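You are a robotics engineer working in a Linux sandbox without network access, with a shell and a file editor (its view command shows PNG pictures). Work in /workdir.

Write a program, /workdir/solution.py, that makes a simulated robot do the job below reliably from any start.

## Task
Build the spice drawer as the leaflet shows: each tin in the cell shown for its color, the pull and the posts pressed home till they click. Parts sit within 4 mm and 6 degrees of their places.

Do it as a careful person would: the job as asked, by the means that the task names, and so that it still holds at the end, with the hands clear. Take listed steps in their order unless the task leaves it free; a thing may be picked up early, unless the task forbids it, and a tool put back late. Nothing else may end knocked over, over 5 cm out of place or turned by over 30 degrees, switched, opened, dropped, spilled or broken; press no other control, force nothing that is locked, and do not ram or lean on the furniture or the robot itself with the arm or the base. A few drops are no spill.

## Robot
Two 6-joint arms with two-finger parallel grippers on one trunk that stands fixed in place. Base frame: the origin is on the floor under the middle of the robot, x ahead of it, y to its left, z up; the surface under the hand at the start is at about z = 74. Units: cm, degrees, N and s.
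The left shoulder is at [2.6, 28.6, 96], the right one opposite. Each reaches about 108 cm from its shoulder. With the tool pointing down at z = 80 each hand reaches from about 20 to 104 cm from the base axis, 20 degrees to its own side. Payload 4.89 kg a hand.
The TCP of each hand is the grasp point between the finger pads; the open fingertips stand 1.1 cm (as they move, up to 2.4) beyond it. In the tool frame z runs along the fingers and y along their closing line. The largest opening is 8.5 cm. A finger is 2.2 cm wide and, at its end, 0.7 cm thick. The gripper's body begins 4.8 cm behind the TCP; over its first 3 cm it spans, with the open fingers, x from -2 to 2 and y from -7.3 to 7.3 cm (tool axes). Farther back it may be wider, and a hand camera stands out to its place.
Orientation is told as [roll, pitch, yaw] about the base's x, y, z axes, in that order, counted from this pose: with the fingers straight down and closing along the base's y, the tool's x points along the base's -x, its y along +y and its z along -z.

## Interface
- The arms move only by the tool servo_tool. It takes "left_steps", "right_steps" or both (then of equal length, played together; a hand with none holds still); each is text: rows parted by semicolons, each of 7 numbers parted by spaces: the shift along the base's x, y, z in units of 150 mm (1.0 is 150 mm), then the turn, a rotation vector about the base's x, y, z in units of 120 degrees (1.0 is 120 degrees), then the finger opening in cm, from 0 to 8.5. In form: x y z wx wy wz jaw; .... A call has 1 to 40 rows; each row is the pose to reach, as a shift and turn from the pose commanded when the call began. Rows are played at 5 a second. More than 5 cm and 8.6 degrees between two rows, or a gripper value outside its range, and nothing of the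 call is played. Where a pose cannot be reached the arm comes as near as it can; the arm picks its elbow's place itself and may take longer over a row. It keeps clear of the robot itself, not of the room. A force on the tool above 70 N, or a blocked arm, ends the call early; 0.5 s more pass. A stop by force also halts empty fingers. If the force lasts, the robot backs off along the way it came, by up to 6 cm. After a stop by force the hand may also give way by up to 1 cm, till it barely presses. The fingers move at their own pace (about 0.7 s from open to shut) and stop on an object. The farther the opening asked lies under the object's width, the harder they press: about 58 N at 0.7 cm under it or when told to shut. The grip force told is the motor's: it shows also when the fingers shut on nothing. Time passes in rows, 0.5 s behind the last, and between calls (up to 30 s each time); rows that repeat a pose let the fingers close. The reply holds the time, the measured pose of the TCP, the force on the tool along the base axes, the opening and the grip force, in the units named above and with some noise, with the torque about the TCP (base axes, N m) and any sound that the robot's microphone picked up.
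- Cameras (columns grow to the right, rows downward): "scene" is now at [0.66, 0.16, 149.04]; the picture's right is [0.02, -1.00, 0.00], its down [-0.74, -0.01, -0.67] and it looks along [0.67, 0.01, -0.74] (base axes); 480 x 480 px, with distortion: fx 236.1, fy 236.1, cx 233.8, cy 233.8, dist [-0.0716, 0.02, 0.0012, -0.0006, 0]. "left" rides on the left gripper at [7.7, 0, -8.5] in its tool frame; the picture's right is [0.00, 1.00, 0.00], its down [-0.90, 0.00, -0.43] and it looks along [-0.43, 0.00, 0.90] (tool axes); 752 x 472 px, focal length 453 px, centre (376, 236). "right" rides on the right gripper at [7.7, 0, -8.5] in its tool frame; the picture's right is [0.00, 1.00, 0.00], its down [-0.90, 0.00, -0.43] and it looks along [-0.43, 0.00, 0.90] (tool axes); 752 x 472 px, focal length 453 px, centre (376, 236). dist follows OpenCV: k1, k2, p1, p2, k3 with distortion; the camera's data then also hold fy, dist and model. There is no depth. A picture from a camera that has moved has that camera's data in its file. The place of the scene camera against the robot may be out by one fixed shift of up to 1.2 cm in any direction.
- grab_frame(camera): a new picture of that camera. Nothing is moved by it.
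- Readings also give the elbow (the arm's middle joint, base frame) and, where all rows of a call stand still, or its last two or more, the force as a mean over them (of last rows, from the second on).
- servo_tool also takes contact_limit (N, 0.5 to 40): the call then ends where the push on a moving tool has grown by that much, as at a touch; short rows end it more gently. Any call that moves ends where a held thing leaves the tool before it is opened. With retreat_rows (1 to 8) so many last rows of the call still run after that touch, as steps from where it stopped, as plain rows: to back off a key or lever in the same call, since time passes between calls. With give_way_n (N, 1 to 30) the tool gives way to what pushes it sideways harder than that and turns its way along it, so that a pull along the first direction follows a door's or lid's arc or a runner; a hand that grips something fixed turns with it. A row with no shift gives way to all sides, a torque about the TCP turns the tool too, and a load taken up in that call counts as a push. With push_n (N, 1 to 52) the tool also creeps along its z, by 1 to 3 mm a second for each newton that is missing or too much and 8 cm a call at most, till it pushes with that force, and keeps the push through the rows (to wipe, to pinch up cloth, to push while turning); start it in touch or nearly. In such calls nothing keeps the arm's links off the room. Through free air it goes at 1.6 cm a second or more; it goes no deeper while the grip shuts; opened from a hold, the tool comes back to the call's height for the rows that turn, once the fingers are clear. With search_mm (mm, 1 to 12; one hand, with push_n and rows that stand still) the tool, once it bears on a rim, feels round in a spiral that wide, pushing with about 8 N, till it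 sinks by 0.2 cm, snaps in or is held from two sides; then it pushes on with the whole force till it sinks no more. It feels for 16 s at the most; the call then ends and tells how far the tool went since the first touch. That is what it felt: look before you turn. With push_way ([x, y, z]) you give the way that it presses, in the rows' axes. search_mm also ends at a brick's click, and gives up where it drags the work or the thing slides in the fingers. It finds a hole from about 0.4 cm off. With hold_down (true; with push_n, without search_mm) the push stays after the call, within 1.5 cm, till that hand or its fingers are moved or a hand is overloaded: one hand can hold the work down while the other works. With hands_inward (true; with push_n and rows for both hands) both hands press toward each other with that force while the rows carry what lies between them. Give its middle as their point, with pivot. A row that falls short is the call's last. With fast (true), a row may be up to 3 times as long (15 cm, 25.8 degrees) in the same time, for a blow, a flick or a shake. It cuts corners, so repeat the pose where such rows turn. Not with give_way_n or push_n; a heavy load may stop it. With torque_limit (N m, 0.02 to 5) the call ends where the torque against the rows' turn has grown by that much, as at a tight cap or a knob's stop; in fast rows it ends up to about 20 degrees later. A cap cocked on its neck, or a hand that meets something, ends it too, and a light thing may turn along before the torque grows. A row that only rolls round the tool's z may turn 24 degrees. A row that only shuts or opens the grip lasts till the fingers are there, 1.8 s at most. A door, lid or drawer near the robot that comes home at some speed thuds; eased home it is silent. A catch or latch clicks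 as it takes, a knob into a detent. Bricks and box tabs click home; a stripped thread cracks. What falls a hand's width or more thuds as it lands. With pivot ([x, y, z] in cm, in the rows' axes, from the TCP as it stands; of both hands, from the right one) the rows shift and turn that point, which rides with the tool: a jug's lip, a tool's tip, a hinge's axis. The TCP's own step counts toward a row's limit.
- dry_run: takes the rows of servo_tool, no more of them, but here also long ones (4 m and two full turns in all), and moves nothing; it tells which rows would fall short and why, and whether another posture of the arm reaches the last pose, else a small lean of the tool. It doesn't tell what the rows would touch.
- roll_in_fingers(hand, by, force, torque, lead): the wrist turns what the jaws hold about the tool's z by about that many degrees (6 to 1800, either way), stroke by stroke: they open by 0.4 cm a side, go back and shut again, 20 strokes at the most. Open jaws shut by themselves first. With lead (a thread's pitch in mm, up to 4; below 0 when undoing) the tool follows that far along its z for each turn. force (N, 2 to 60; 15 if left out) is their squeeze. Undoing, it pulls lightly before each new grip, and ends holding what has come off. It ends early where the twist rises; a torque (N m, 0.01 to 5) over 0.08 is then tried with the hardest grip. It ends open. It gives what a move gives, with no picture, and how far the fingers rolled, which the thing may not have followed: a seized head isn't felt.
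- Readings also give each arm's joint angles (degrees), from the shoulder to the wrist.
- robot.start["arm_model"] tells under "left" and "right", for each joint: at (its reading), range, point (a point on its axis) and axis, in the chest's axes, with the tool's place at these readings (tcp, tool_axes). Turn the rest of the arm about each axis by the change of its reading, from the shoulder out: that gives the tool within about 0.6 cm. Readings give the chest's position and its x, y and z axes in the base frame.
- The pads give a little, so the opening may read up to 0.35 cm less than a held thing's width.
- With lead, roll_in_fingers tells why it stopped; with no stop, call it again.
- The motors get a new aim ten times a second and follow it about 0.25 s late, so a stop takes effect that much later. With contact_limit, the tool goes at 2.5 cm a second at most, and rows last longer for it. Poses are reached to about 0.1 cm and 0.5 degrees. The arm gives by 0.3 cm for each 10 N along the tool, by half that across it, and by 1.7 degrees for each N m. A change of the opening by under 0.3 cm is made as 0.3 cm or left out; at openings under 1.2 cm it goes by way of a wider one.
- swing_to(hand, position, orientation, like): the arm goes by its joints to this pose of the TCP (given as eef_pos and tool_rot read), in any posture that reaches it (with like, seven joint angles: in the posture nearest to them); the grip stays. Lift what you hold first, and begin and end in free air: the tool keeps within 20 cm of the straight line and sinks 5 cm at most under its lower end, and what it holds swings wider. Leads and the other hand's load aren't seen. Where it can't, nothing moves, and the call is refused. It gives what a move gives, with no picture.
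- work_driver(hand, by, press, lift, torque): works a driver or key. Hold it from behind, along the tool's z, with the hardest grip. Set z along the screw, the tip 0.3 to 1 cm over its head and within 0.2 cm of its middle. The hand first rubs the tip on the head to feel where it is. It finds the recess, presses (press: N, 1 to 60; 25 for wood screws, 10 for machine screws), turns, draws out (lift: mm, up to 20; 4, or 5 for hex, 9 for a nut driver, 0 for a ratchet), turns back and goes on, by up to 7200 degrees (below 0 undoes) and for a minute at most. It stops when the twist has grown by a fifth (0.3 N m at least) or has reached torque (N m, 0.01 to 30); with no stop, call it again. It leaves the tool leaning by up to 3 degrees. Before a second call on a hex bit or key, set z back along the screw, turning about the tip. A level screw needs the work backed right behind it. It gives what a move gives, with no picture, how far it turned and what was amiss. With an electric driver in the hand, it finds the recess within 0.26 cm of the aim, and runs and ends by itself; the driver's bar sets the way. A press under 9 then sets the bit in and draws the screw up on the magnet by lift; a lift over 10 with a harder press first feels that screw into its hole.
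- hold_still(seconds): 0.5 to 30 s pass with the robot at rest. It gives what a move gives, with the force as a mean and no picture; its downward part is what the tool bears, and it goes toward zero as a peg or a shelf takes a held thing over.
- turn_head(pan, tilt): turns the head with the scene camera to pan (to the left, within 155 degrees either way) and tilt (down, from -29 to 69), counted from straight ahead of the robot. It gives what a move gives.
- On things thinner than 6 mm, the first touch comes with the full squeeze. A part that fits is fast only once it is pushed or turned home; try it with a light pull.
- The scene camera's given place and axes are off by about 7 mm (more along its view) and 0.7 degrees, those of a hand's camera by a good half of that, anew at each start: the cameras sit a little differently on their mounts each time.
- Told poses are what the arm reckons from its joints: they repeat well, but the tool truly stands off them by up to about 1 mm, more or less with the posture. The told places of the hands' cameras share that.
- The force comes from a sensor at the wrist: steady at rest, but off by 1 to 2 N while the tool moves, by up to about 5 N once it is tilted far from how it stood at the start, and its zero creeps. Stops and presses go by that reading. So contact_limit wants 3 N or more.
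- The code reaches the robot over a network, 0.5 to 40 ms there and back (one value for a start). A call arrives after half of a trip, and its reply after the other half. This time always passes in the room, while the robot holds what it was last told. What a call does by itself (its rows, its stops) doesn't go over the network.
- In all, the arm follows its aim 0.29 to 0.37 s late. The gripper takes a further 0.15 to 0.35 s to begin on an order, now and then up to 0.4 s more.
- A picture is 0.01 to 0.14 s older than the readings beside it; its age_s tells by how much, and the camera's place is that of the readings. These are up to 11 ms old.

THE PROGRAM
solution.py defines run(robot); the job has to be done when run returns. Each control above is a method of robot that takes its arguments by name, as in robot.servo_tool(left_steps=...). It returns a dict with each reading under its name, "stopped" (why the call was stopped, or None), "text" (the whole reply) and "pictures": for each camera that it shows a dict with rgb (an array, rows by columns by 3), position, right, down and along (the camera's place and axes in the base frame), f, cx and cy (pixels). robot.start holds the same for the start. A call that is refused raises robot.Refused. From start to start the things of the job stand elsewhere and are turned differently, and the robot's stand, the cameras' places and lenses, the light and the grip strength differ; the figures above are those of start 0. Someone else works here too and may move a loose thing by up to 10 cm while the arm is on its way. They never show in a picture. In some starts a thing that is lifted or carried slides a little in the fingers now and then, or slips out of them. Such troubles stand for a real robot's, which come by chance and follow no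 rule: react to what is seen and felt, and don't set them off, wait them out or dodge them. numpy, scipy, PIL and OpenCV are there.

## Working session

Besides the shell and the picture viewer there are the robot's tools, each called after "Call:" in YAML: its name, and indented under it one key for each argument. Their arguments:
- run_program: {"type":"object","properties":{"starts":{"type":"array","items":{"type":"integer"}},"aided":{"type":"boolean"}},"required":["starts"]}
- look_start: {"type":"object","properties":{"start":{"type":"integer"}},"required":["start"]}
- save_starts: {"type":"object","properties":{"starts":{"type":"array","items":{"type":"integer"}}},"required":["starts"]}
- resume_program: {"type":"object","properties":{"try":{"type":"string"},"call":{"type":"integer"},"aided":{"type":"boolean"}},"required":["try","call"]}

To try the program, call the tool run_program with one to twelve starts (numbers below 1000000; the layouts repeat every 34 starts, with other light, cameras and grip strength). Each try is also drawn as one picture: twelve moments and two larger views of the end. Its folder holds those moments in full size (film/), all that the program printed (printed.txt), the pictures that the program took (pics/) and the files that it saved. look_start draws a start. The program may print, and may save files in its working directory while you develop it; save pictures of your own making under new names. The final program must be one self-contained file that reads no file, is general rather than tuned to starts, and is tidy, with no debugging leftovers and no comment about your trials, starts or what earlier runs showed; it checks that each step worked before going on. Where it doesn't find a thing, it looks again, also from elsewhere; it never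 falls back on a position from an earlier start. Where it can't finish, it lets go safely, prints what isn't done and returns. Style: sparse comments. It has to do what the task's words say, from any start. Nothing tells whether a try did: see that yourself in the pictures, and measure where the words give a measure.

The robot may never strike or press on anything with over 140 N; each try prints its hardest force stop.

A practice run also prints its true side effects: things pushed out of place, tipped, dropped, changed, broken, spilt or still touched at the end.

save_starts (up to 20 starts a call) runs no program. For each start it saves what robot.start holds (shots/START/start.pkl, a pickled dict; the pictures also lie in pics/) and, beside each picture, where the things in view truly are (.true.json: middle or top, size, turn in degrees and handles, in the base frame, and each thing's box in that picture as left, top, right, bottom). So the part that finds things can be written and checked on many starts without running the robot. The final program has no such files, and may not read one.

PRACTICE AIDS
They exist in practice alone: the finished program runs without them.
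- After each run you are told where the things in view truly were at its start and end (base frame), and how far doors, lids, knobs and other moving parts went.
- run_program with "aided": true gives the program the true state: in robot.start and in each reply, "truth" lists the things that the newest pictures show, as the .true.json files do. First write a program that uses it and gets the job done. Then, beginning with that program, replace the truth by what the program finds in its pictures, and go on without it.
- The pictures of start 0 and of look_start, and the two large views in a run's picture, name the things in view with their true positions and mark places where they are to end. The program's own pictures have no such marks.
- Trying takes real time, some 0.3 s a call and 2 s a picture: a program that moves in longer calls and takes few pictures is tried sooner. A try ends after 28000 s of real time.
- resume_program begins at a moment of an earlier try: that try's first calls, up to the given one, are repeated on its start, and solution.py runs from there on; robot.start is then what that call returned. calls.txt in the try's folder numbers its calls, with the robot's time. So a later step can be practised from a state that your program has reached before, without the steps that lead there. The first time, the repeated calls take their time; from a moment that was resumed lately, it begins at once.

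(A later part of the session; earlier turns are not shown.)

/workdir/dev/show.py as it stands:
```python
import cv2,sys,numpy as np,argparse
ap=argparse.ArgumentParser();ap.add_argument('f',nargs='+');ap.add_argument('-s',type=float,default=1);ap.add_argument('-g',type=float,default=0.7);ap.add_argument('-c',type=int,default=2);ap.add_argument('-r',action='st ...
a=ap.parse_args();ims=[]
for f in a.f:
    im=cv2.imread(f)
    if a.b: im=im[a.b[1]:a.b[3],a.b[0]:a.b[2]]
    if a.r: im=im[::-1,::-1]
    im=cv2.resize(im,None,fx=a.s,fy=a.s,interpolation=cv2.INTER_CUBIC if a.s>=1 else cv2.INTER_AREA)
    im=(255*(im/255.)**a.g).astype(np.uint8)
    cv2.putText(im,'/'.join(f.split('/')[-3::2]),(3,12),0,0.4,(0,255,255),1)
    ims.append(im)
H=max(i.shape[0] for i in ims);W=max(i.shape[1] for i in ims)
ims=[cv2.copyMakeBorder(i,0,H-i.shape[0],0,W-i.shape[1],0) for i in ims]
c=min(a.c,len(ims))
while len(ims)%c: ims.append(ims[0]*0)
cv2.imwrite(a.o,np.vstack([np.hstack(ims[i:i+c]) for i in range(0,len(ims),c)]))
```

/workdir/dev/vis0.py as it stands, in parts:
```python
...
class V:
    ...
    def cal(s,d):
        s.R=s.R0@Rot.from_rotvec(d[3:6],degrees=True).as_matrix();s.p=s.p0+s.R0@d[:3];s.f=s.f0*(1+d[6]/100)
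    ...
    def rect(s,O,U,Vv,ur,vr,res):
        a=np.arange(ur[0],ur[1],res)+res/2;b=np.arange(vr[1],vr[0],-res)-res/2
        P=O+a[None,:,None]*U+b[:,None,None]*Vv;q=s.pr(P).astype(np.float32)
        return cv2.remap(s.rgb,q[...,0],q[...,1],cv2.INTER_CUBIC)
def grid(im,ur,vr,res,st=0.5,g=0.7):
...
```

```bash
cd /workdir; head -c 5000 runs/005_start8/printed.txt; P=runs/005_start8/pics; ls $P/*.png | xargs -n1 basename | tr '\n' ' '; S=($(ls $P/*scene.png)); python3 dev/show.py ${S[@]:1:2} -s 1.6 -g 0.6 -o tmp/v.png
```

```text
{'stopped': None, 'text': 'right hand would fall short: row 2 (row 2: joint 3 at its end (1 is at the shoulder); short by 19.6 cm and 0.0 degrees; no clear posture reaches the last pose from here)', 'right hand would fall short': 'row 2 (row 2: joint 3 at its end (1 is at the shoulder); short by 19.6 cm and 0.0 degrees; no clear posture reaches the last pose from here)', 'pictures': {}}
{'stopped': None, 'text': 'every row is in reach', 'every row is in reach': '', 'pictures': {}}
right go [ 82.1 -18.7  95. ] -> [82.09, -18.81, 95.09] [0.0, 0.1, 8.0] [-0.4, 0.0, 0.3] 3.96 None []
right go [ 82.1 -18.7  85. ] -> [82.1, -18.69, 85.01] [0.0, 0.1, 8.0] [-0.8, 0.5, 0.6] 3.96 None []
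right go [ 82.1 -18.7  80.4] -> [82.12, -18.69, 80.45] [0.0, 0.1, 8.0] [0.4, 1.1, 0.7] 3.96 None []
right go [ 82.1 -18.7  80.4] -> [82.12, -18.69, 80.46] [0.0, 0.1, 8.0] [0.1, 0.9, 0.9] 1.41 None []
right go [ 82.1 -18.7  85. ] -> [82.11, -18.68, 85.08] [0.0, 0.2, 8.0] [0.1, 0.2, -0.4] 1.41 None []
right go [ 70. -10. 100.] -> [69.98, -10.01, 100.05] [0.1, 0.3, 0.1] [0.5, 0.6, -0.4] 1.41 None []
right go [80.4 -6.3 87. ] -> [80.41, -6.25, 86.97] [0.1, 0.3, 0.1] [-0.6, -0.1, -0.3] 1.41 None []
right go [ 65. -10. 108.] -> [65.0, -10.01, 108.02] [-0.1, -0.1, 89.9] [0.2, -0.3, -0.6] 1.41 None []
left go [ 60.  25. 108.] -> [59.98, 25.0, 108.05] [-0.2, 0.1, -90.2] [0.4, 0.0, -0.2] 8.51 None []
left go [ 64.56  -5.01 108.29] -> [64.61, -5.02, 108.25] [-0.2, -64.5, -84.8] [1.5, 1.0, -5.0] 8.51 None []
left go [ 63.77  -6.63 109.81] -> [63.73, -6.61, 109.84] [0.4, -44.5, -70.4] [0.9, 2.1, -3.9] 8.51 None []
left go [ 60.  25. 108.] -> [59.96, 25.06, 108.05] [-0.2, -0.2, -0.1] [0.2, 0.2, 0.1] 8.51 None []
right go [ 82.1 -18.7  88. ] -> [82.09, -18.69, 88.05] [0.3, 0.1, 8.2] [-0.5, 0.0, 0.1] 1.41 None []
right go [ 82.1 -18.7  84. ] -> [82.11, -18.68, 84.04] [0.3, 0.1, 8.3] [-0.5, 0.2, -0.4] 1.41 None []
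right go [ 82.1 -18.7  80.4] -> [82.08, -18.68, 80.43] [0.2, 0.1, 8.3] [0.2, -0.5, 0.9] 1.41 None []
right go [ 82.1 -18.7  80.4] -> [82.08, -18.68, 80.43] [0.2, 0.1, 7.8] [0.2, 0.0, 0.2] 4.05 None []
right go [ 82.1 -18.7 100. ] -> [82.09, -18.69, 100.03] [0.2, 0.1, 7.8] [-0.1, 0.6, -0.9] 8.51 None []
right go [ 78.44 -25.    88.55] -> [78.43, -24.98, 88.59] [-0.2, -14.3, 0.0] [0.6, 0.8, -0.3] 8.51 None []
right go [ 81.67 -22.7   89.18] -> [81.69, -22.72, 89.21] [0.0, -4.6, -60.0] [0.5, 1.0, -0.2] 8.51 None []
right go [ 70.94 -39.    96.3 ] -> [70.97, -39.03, 96.34] [0.1, 15.3, -0.1] [-0.5, 1.0, 0.2] 8.51 None []
right go [ 70.12 -43.98  95.62] -> [70.14, -43.98, 95.68] [0.2, 0.5, 79.8] [0.4, 0.1, -0.1] 8.51 None []
right go [ 83.36 -39.    84.63] -> [83.39, -39.02, 84.61] [0.1, 10.7, -0.1] [-1.0, 0.7, 0.8] 8.51 None []
right go [ 65.55 -25.72  90.55] -> [65.59, -25.76, 90.61] [0.2, -14.4, -29.9] [1.2, 0.6, -0.4] 8.51 None []
right go [81.71  3.7  90.94] -> [81.69, 3.72, 90.93] [-0.1, -19.5, -0.1] [0.9, 0.0, -0.2] 8.51 None []
right go [87.17 -5.64 87.02] -> [87.17, -5.68, 87.02] [0.1, -14.5, 30.2] [1.0, 0.8, 0.5] 8.51 None []
right go [ 60. -30. 108.] -> [59.98, -29.99, 108.04] [0.0, -0.3, -0.1] [0.0, -0.1, 0.4] 8.51 None []
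left go [ 89.   39.3 100. ] -> [88.97, 39.36, 99.91] [0.0, 0.3, 28.1] [0.3, 0.9, -0.2] 8.51 None []
left go [89.  39.3 85. ] -> [89.02, 39.31, 85.01] [0.1, 0.1, 28.1] [-0.1, 0.1, 0.1] 6.05 None []
left go [89.  39.3 76.8] -> [89.0, 39.35, 76.8] [0.1, 0.1, 28.1] [0.2, -0.1, 0.6] 6.05 None []
left go [89.  39.3 76.8] -> [88.99, 39.32, 76.75] [0.1, 0.2, 28.1] [-0.1, 0.3, 0.6] 3.81 None []
left go [ 89.   39.3 100. ] -> [89.01, 39.34, 99.91] [0.1, 0.3, 28.1] [0.5, 0.1, -0.5] 3.81 None []
left go [ 65.  20. 108.] -> [64.99, 19.98, 107.98] [-0.4, 0.0, -89.9] [0.5, 0.4, -0.4] 3.81 None []
right go [ 60. -20. 108.] -> [60.01, -19.99, 108.03] [-0.1, 0.2, 90.0] [-0.5, -0.4, 0.0] 8.51 None []
right go [ 65.    11.49 109.79] -> [65.0, 11.46, 109.85] [0.6, -64.3, 89.3] [1.1, -1.7, 3.2] 8.51 None []
right go [ 63.38  11.06 108.64] -> [63.36, 11.05, 108.7] [0.0, -79.6, 70.0] [1.4, -0.6, 2.8] 8.51 None []
left go [ 65.  20. 108.] -> [64.96, 19.98, 108.03] [-60.2, 0.0, -0.1] [0.9, 0.6, -5.6] 3.81 None []
right go [ 64.61  13.99 109.54] -> [64.64, 14.02, 109.59] [-0.3, -74.6, 85.2] [0.7, -1.5, 3.1] 8.51 None []
right go [ 60. -20. 108.] -> [59.89, -20.03, 108.01] [0.2, -0.2, 89.8] [-0.2, 1.4, 0.3] 8.51 None []
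left go [ 65.  20. 108.] -> [65.02, 20.02, 108.03] [-0.1, 0.0, 0.0] [0.6, 0.1, -0.5] 3.81 None []
left go [ 89.   39.3 100. ] -> [88.98, 39.33, 100.02] [-0.1, -0.3, 28.0] [-0.1, 0.7, -0.3] 3.81 None []
left go [89.  39.3 79. ] -> [89.0, 39.33, 78.97] [0.0, 0.0, 28.0] [0.4, 0.2, 0.1] 3.81 None []
left go [89.  39.3 76.8] -> [89.0, 39.27, 76.77] [0.0, 0.0, 28.0] [-0.6, 1.0, 2.5] 3.81 None []
left go [89.  39.3 76.8] -> [88.99, 39.28, 76.77] [0.0, 0.1, 28.0] [0.5, 0.6, 0.3] 6.01 None []
left go [ 89.   39.3 100. ] -> [88.99, 39.27, 99.96] [0.0, 0.1, 28.0] [0.3, 0.0, -0.2] 8.47 None []
left go [ 68.2  37.6 100. ] -> [68.28, 37.59, 000_left.png 000_right.png 000_scene.png 004_scene.png 006_scene.png 009_right.png 012_right.png 014_right.png 016_right.png 020_right.png 022_right.png 028_left.png 030_left.png 040_right.png 043_right.png 045_right.png 048_right.png 050_right.png 053_right.png 055_right.png 057_right.png 061_left.png 063_left.png 067_left.png 069_left.png 075_right.png 077_right.png 081_right.png 092_left.png 095_left.png 098_left.png 103_left.png 106_right.png 108_right.png 120_left.png 123_left.png 125_left.png 
```

View /workdir/tmp/v.png

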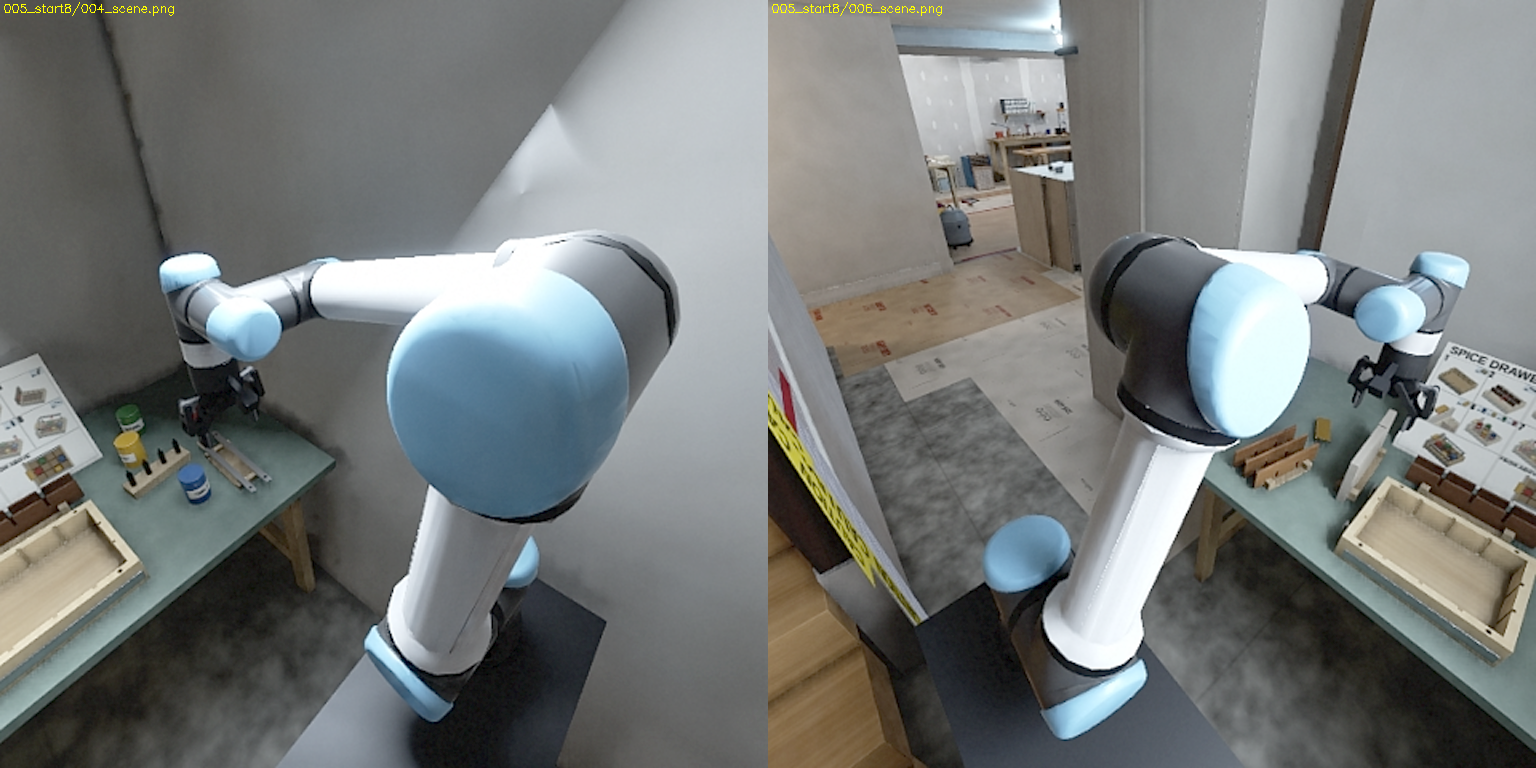

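```bash
cd /workdir; P=runs/005_start8/pics; python3 dev/show.py -r -g 0.6 $P/009_right.png $P/014_right.png $P/020_right.png $P/022_right.png $P/028_left.png $P/030_left.png -o tmp/v.png; python3 dev/show.py -r -g 0.6 $P/061_left.png $P/067_left.png $P/075_right.png $P/077_right.png $P/081_right.png $P/108_right.png -o tmp/v2.png;
```

```text
(no output)
```

View /workdir/tmp/v.png

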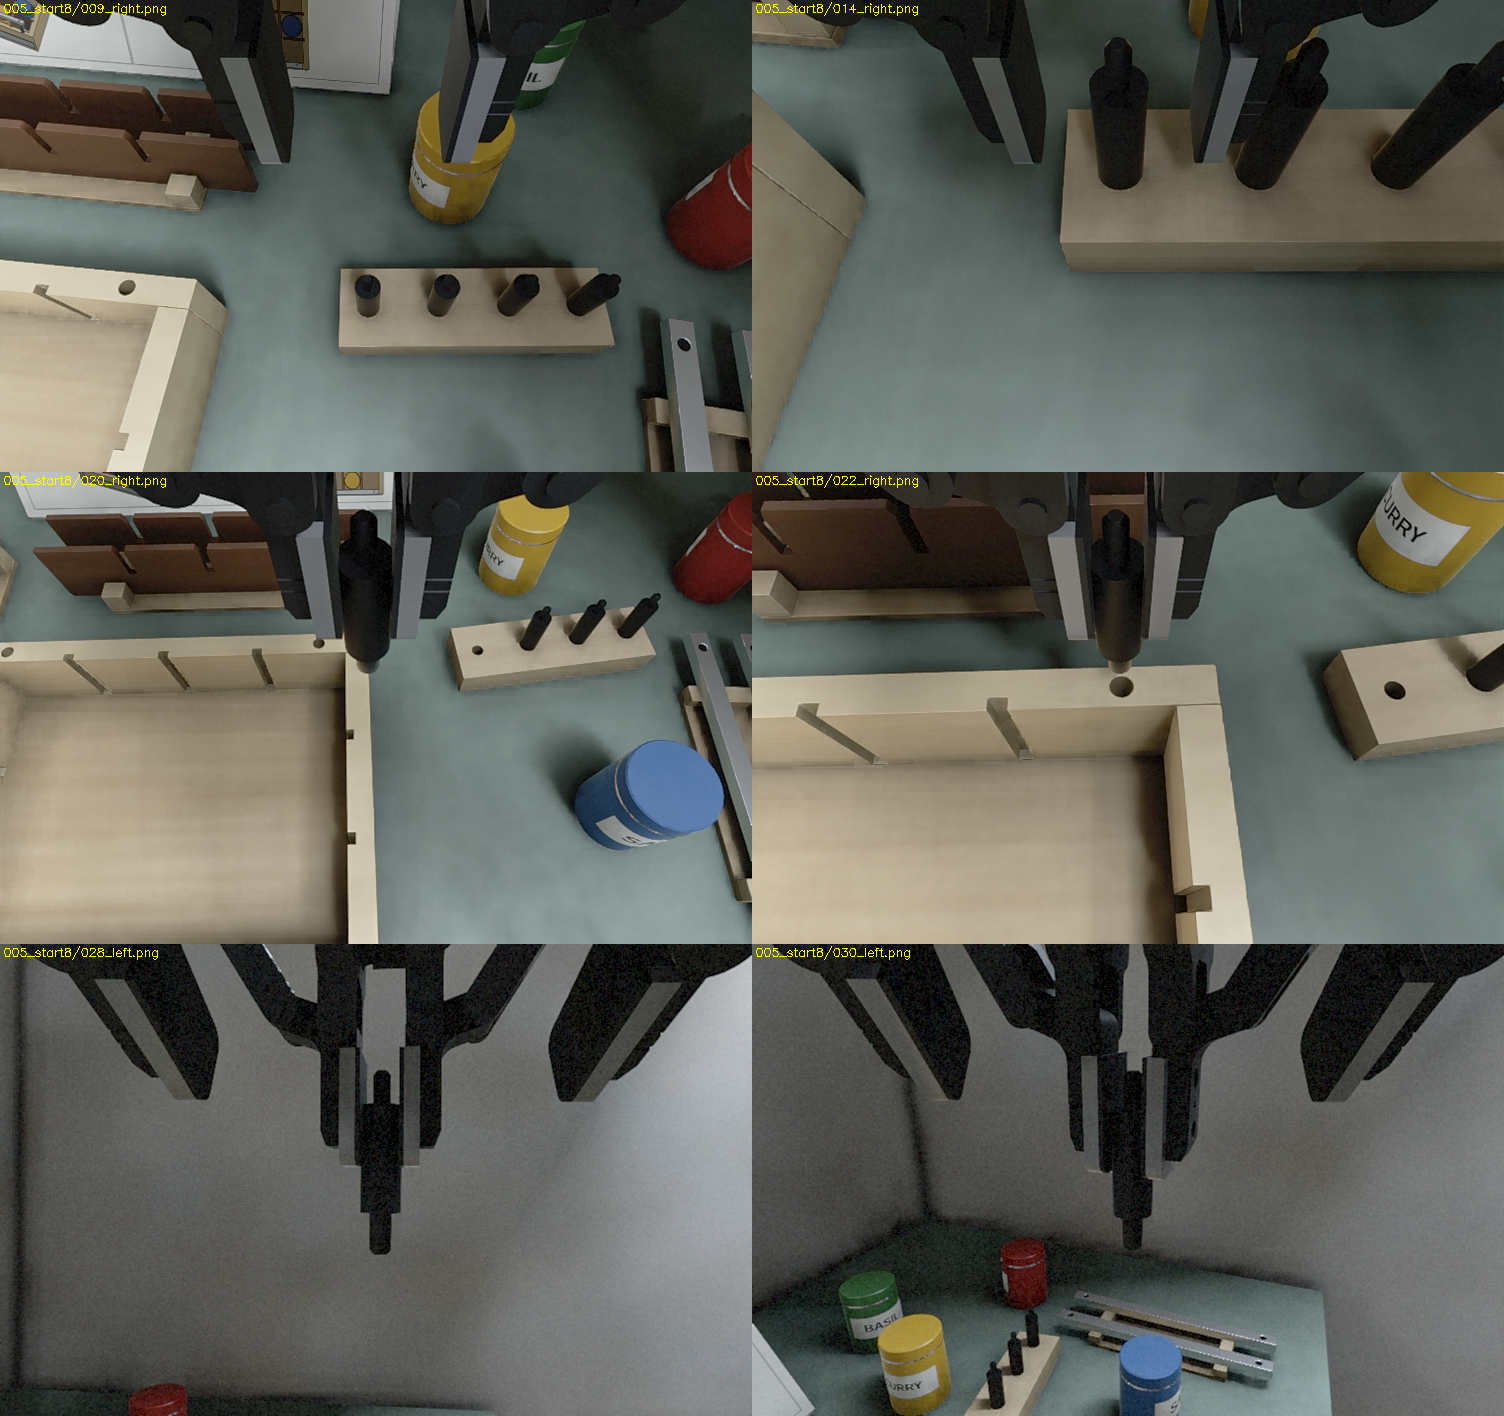

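View /workdir/tmp/v2.png

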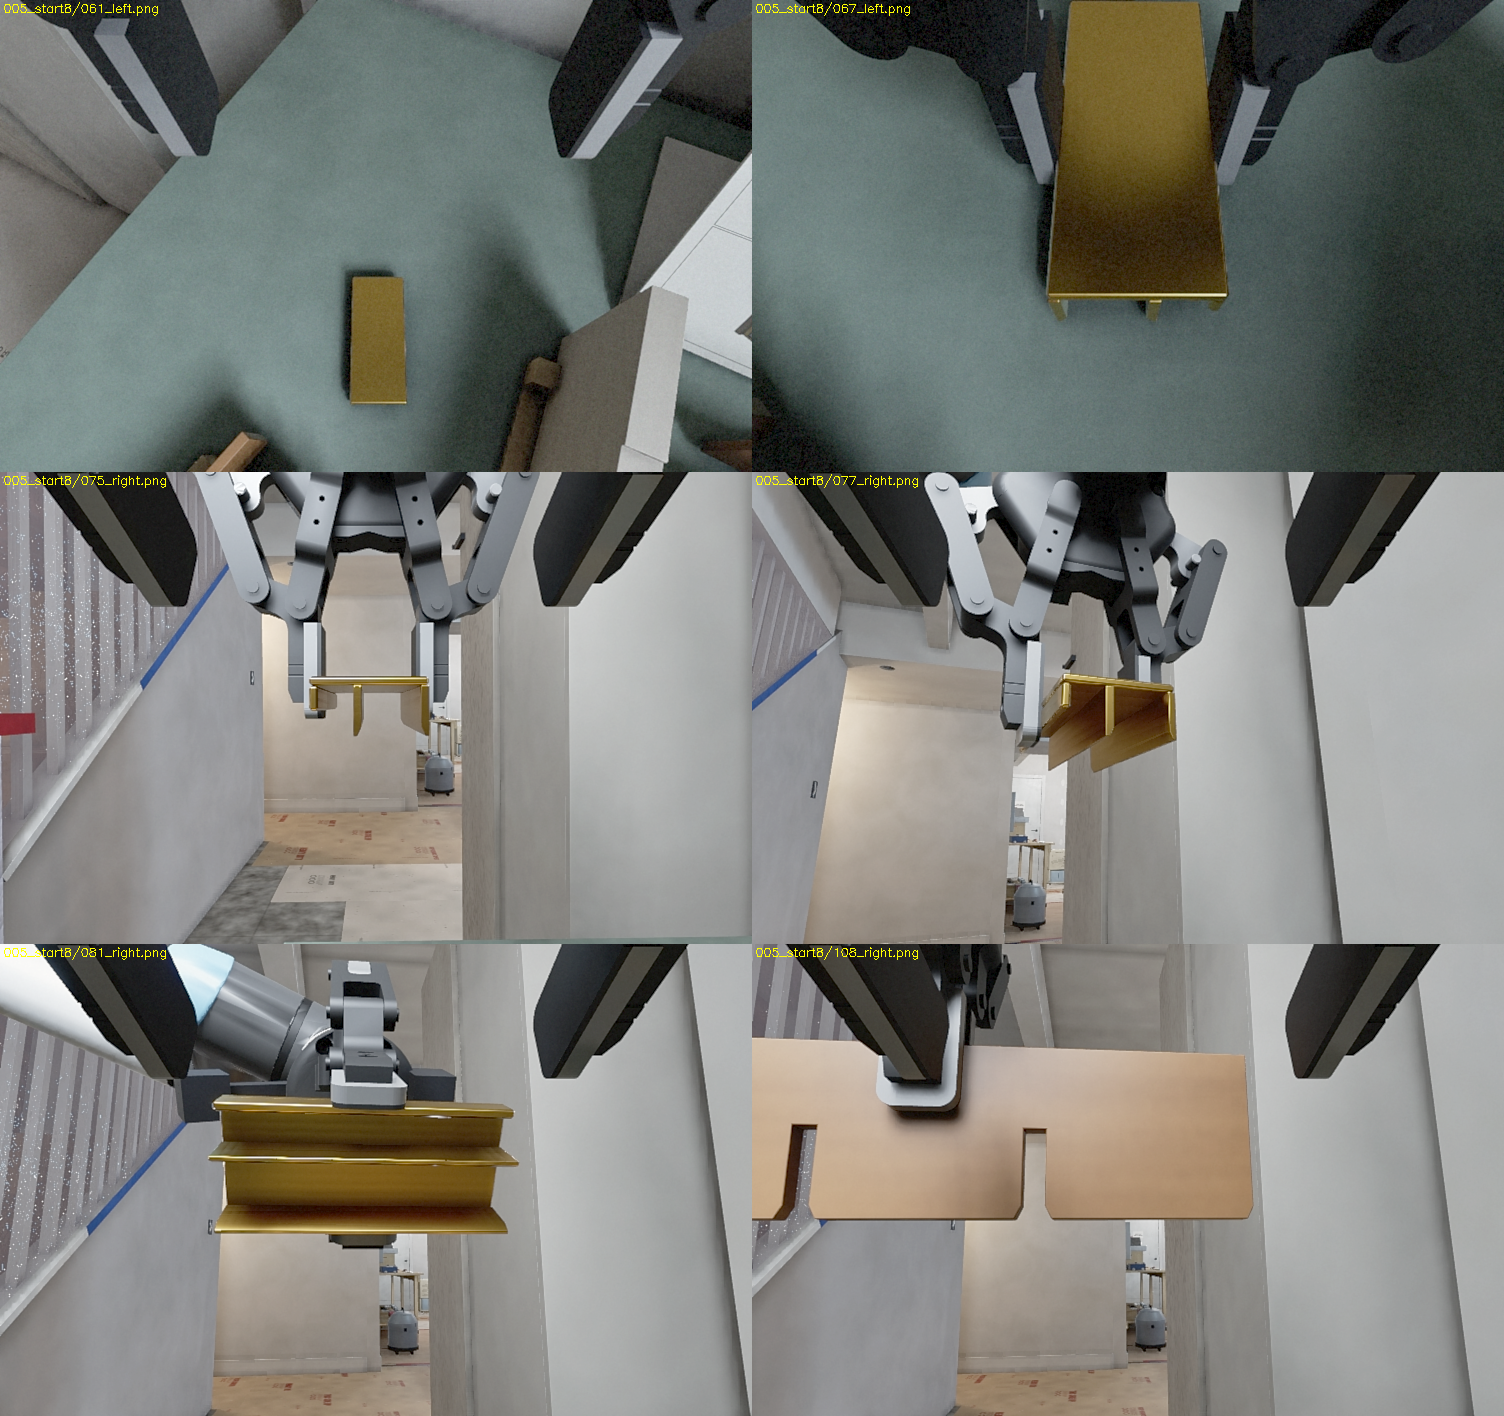

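```bash
cd /workdir; cat > dev/m2.py <<'E'
import sys; sys.path.insert(0,'dev')
from vis0 import *
c=np.load('tmp/cal8r.npy');x=c[:8];cal=c[8:]
X,Y,Z=np.eye(3)
def R(run,n,O,U,W,ur,vr,res,st=0.5,g=0.6):
    v=V(f'runs/{run}_start8/pics/{n:03d}_right.png');v.cal(cal)
    return grid(v.rect(np.array(O,float),np.array(U,float),np.array(W,float),ur,vr,res),ur,vr,res,st,g)
def stack(rows):
    rs=[]
    for r in rows:
        H=max(i.shape[0] for i in r);rs.append(np.hstack([cv2.copyMakeBorder(i,0,H-i.shape[0],0,4,0) for i in r]))
    W=max(i.shape[1] for i in rs);return np.vstack([cv2.copyMakeBorder(i,0,4,0,W-i.shape[1],0) for i in rs])
if __name__=='__main__':
    s,c=np.sin(np.radians(55)),np.cos(np.radians(55))
    a=R('005',75,(65,15.5,107.1),X,Z,(-2.5,2.5),(-2.4,0.6),0.007)
    b=R('005',108,(65,19.7,107.7),X,Z,(1,11),(-6,0.5),0.012)
    # front underside: tool rolled by -55, bottom face 11 cm beyond the TCP
    d=np.array([0,-s,-c]);n=np.array([0,-c,s])
    e=R('004',61,np.array([62,25,112])+11*d,X,n,(4,10),(-1.5,1.5),0.008)
    f=R('004',53,(62,24.1,116),X,Z,(-13.5,13.5),(-13,1),0.02,1)
    cv2.imwrite('tmp/v.png',stack([[a,b],[e],[f]]))
E
python3 dev/m2.py
```

```text
(no output)
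```

View /workdir/tmp/v.png

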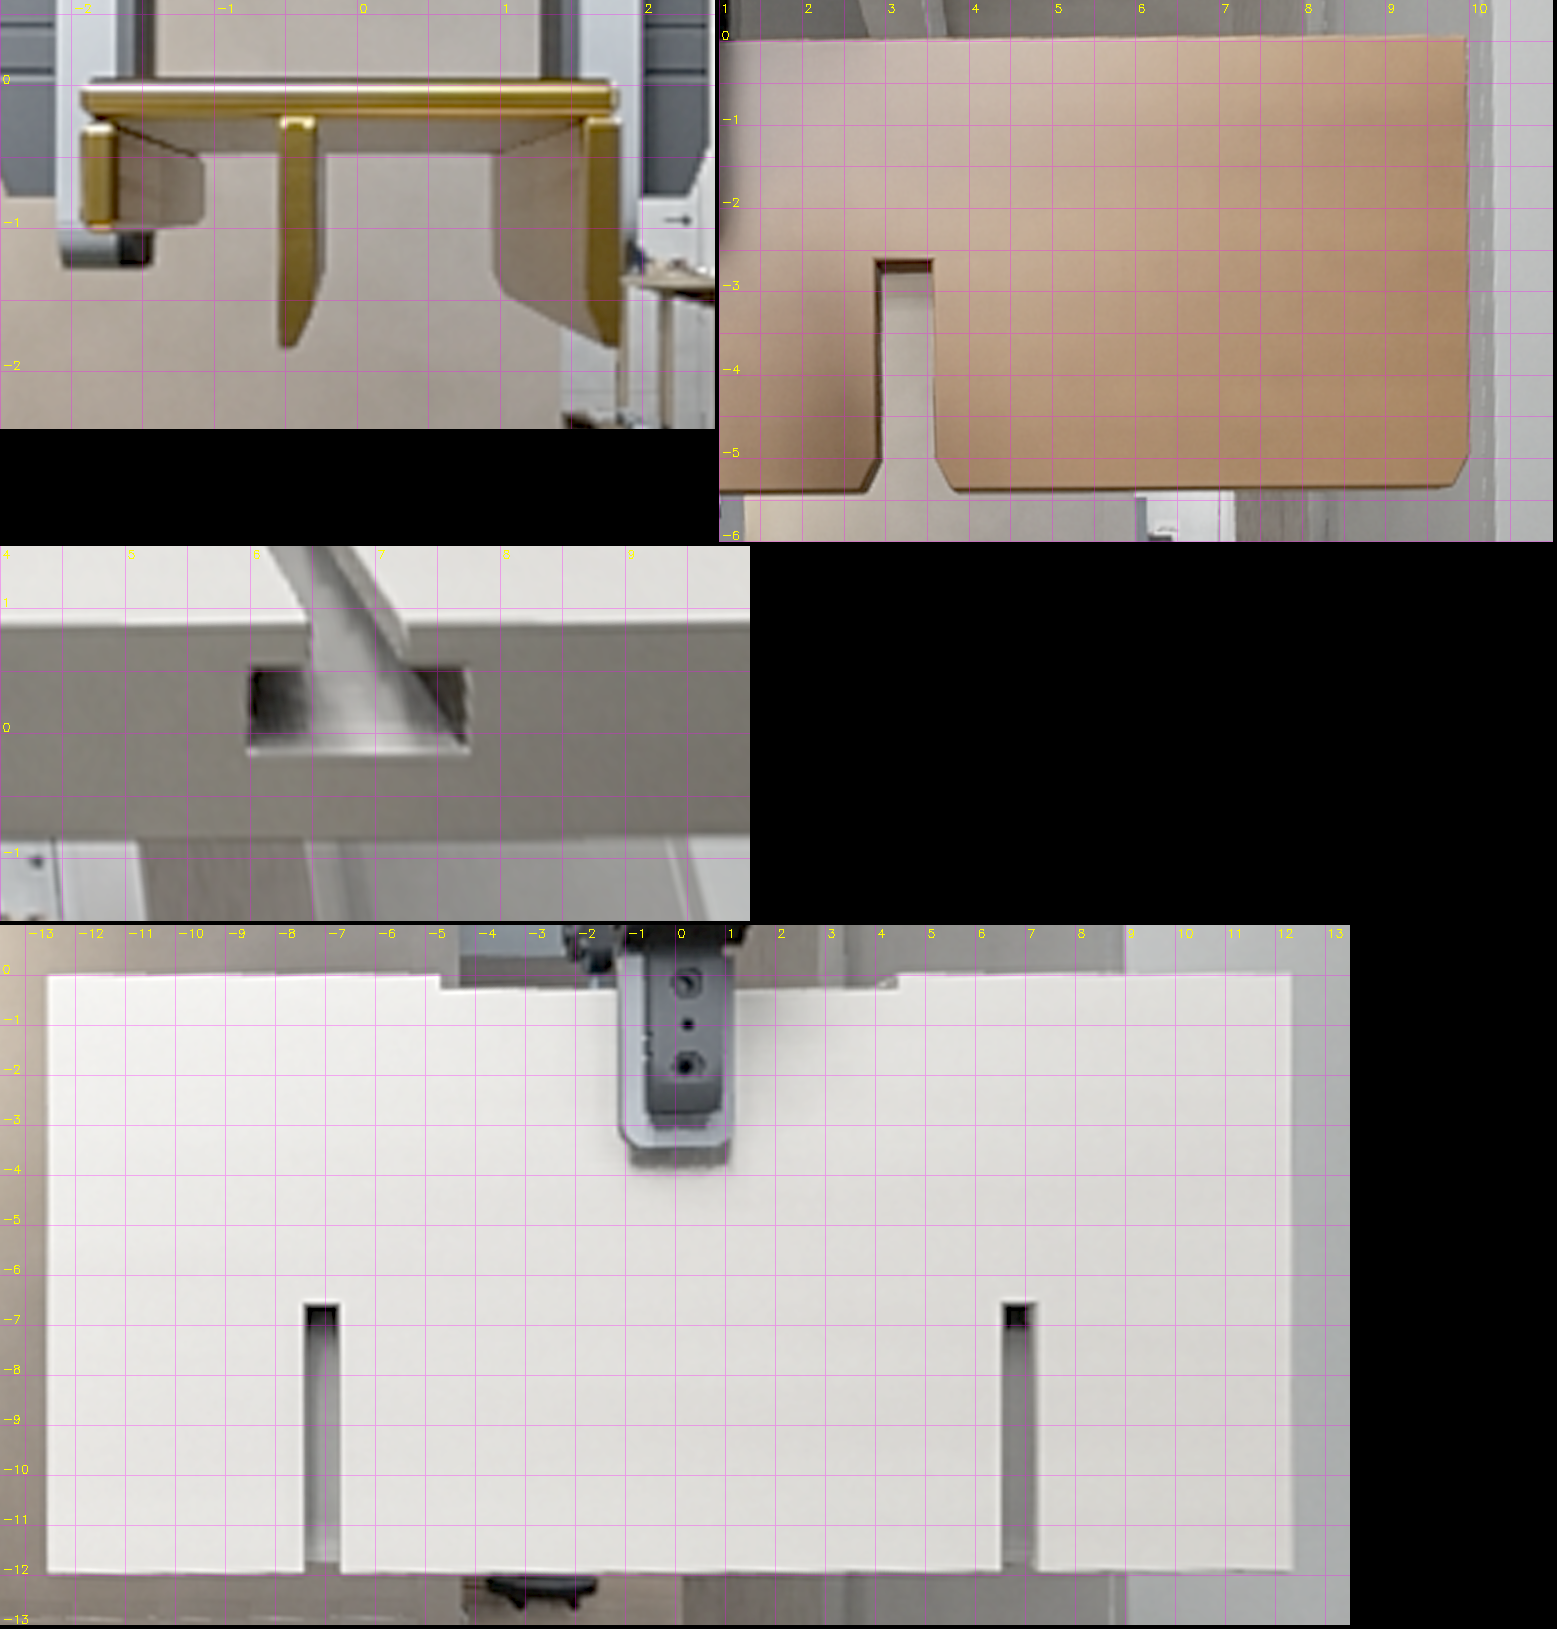

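```bash
cd /workdir; P=runs/005_start8/pics; python3 dev/show.py -r -g 0.6 $P/043_right.png $P/045_right.png $P/050_right.png $P/053_right.png $P/055_right.png $P/057_right.png $P/092_left.png $P/098_left.png -o tmp/v.png; python3 - <<'E'
import cv2,numpy as np
P='/workdir/runs/005_start8/pics/'
ims=[]
for n in (120,123,125):
    im=cv2.imread(P+f'{n}_left.png')[::-1,::-1][150:330,280:480]
    ims.append((255*(cv2.resize(im,None,fx=3,fy=3,interpolation=cv2.INTER_CUBIC)/255.)**0.6).astype(np.uint8))
cv2.imwrite('/workdir/tmp/v2.png',np.hstack(ims))
E
```

```text
(no output)
```

View /workdir/tmp/v.png

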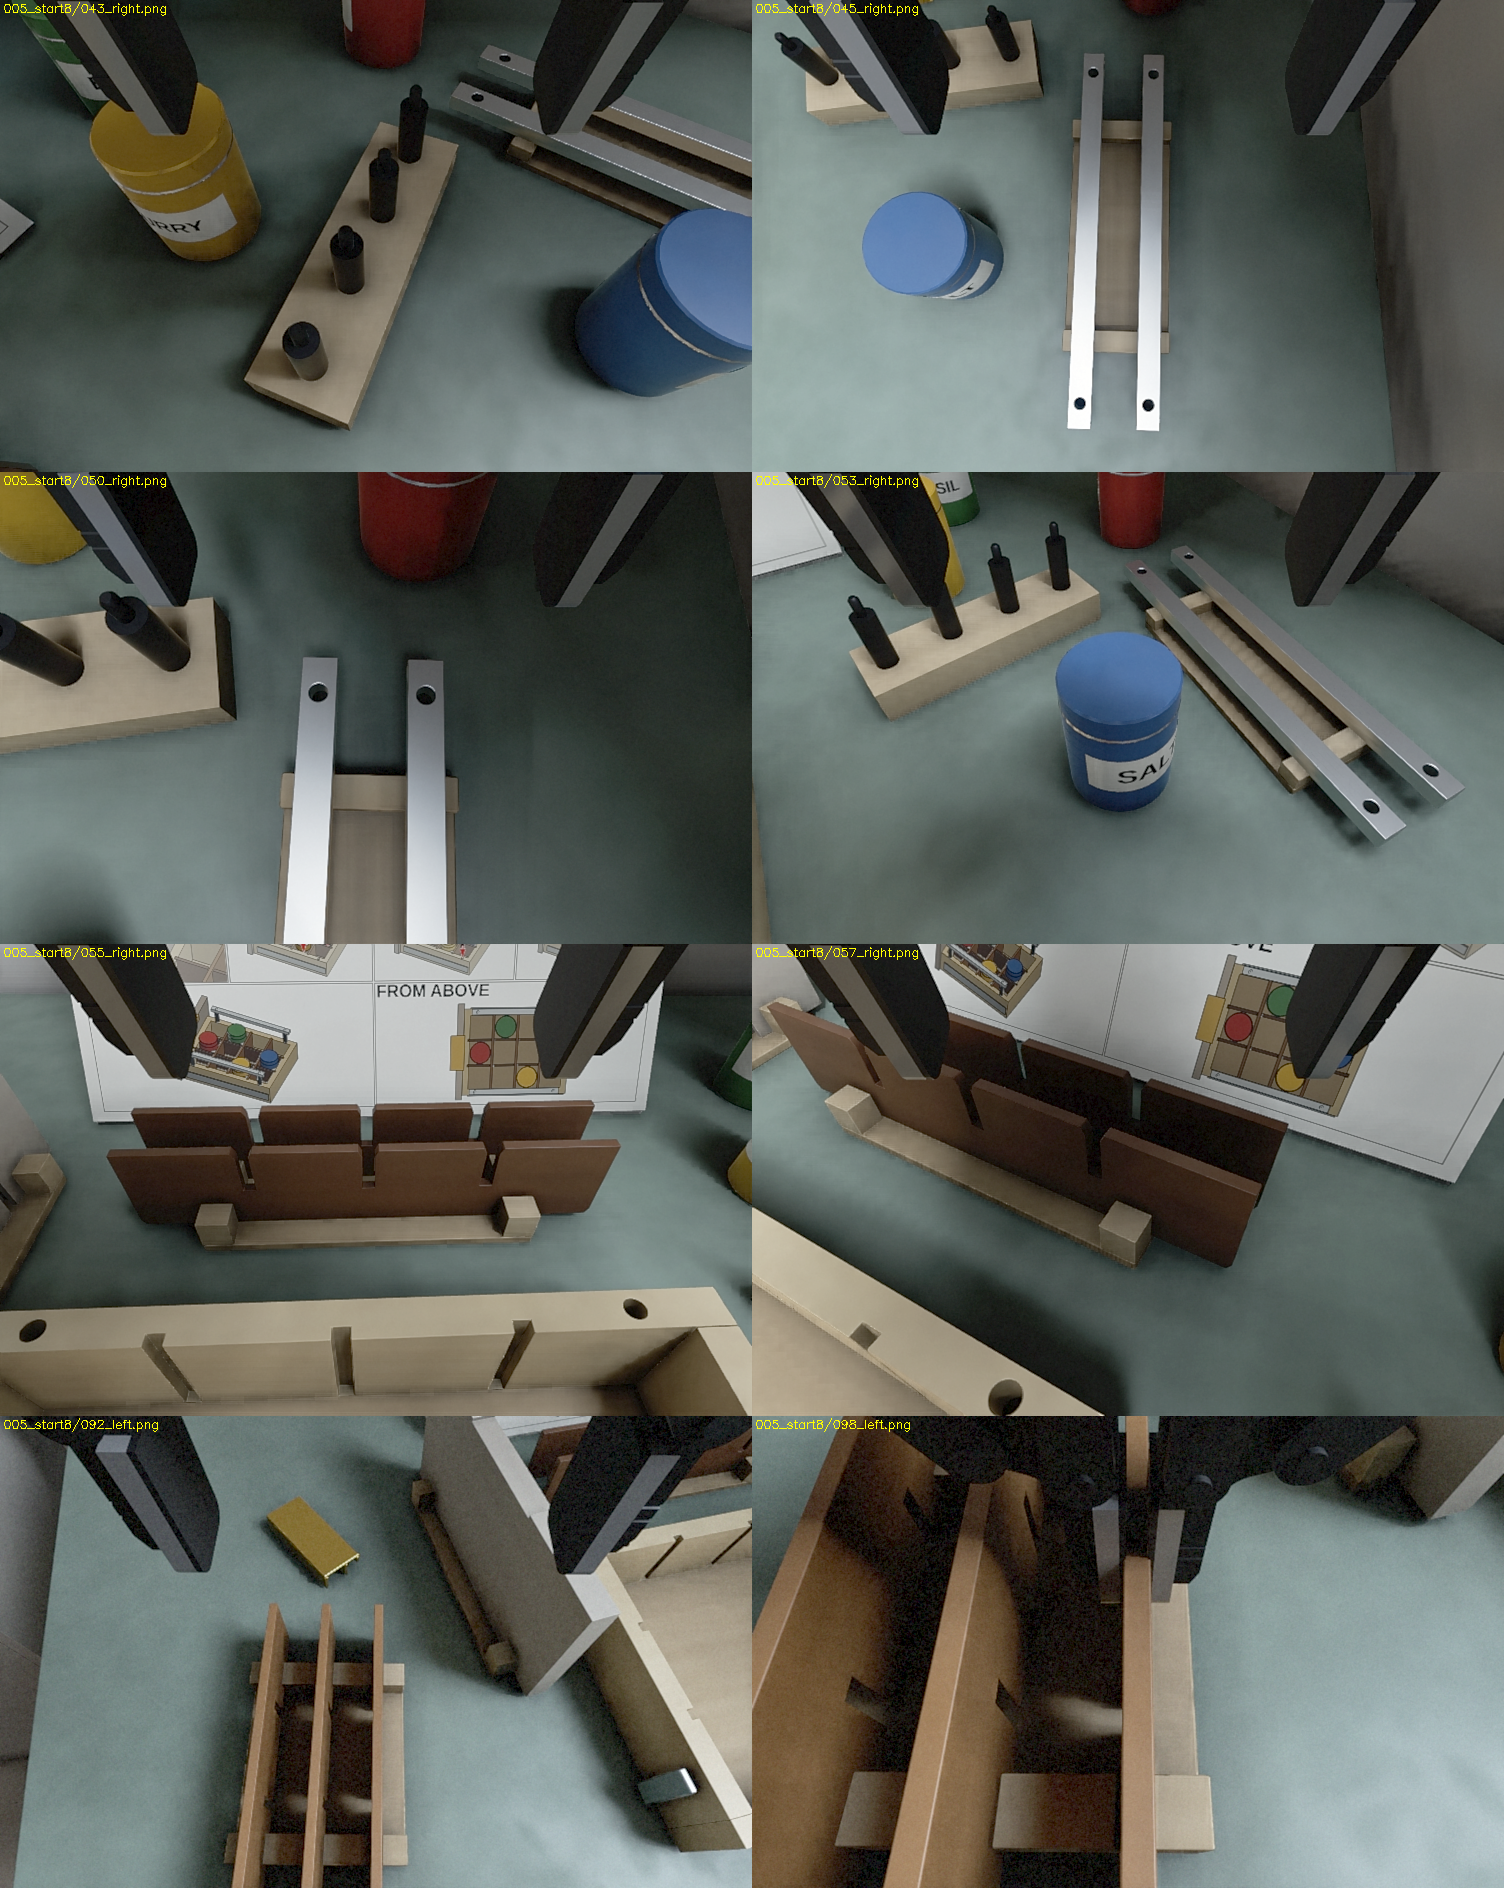

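View /workdir/tmp/v2.png

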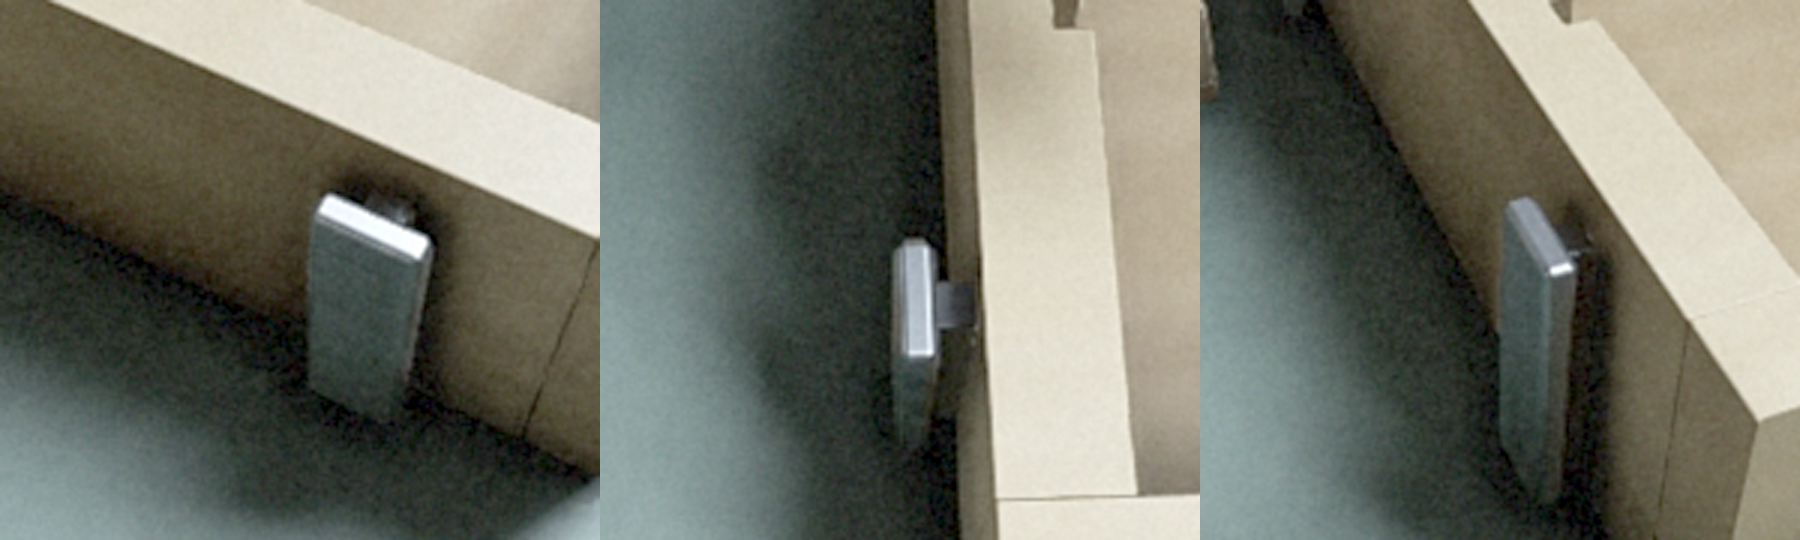

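```bash
cd /workdir; cat > dev/m3.py <<'E'
import sys; sys.path.insert(0,'dev')
from m2 import *
def ax(a): a=np.radians(a);return np.array([np.cos(a),np.sin(a),0]),np.array([-np.sin(a),np.cos(a),0])
u,w=ax(-2)
a=R('005',45,(71.25,-38.8,76.6),u,w,(-14,14),(-4.5,4.5),0.018,1)
u,w=ax(-82)
b=R('005',20,(83.0,-24.9,76.4),u,w,(-9,9),(-4,4),0.022,1)
b2=R('005',9,(83.0,-24.9,76.4),u,w,(-9,9),(-4,4),0.022,1)
c=R('005',40,(83.0,-24.9,74),u,Z,(-9,9),(0,8),0.014,.5)
u,w=ax(-88)
d=R('005',55,(89.4,3.7,80),u,Z,(-14,14),(-6.5,1),0.018,1)
cv2.imwrite('tmp/v.png',stack([[a],[b,b2],[c],[d]]))
# cleat height and wall
v=V('runs/005_start8/pics/045_right.png');v.cal(cal)
for q in [(752-(1395-752),472-460),(752-(1360-752),472-120)]:
    r=v.ray(q);print('table right edge',v.p+r*(74-v.p[2])/r[2])
v=V('runs/003_start8/pics/023_right.png');v.cal(cal)
for q in [(752-52,472-(608-472)),(752-598,472-(594-472))]:
    r=v.ray(q);print('leaflet foot',v.p+r*(74-v.p[2])/r[2])
def tri(obs):
    A=np.zeros((3,3));b=np.zeros(3)
    for f,q in obs:
        v=V(f);v.cal(cal);r=v.ray((751-q[0],471-q[1]));M=np.eye(3)-np.outer(r,r);A+=M;b+=M@v.p
    return np.linalg.solve(A,b)
P='runs/003_start8/pics/'
print('leaflet top right',tri([(P+'006_right.png',(1294-752,123)),(P+'008_right.png',(720,566-472)),(P+'010_right.png',(1279-752,567-472))]))
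print('leaflet bottom right',tri([(P+'006_right.png',(1339-752,452)),(P+'003_right.png',(436,269)),(P+'015_right.png',(1336-752,1408-944))]))
print('leaflet bottom left',tri([(P+'023_right.png',(52,608-472)),(P+'003_right.png',(66,278))]))
print('red',tri([(P+'006_right.png',(1176-752,399)),(P+'013_right.png',(593,1329-944)),(P+'015_right.png',(1097-752,1330-944)),(P+'023_right.png',(432,538-472))]))
print('blue',tri([(P+'006_right.png',(1241-752,397)),(P+'013_right.png',(686,1327-944)),(P+'015_right.png',(1193-752,1327-944)),(P+'023_right.png',(507,536-472))]))
print('green',tri([(P+'006_right.png',(1197-752,375)),(P+'013_right.png',(621,1296-944)),(P+'015_right.png',(1129-752,1296-944)),(P+'023_right.png',(460,510-472))]))
print('yellow',tri([(P+'006_right.png',(1221-752,421)),(P+'013_right.png',(660,1361-944)),(P+'015_right.png',(1162-752,1362-944)),(P+'023_right.png',(479,561-472))]))
E
python3 dev/m3.py
```

```text
table right edge [ 56.197 -56.842  74.   ]
table right edge [ 79.962 -56.782  74.   ]
leaflet foot [99.459 24.717 74.   ]
leaflet foot [100.874 -18.134  74.   ]
leaflet top right [115.318 -17.284 100.647]
leaflet bottom right [100.235 -17.727  74.823]
leaflet bottom left [98.492 23.568 75.12 ]
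red [102.046  -4.533  78.589]
blue [102.261  -9.95   78.573]
green [103.04   -6.349  80.141]
yellow [101.256  -8.156  77.067]
```

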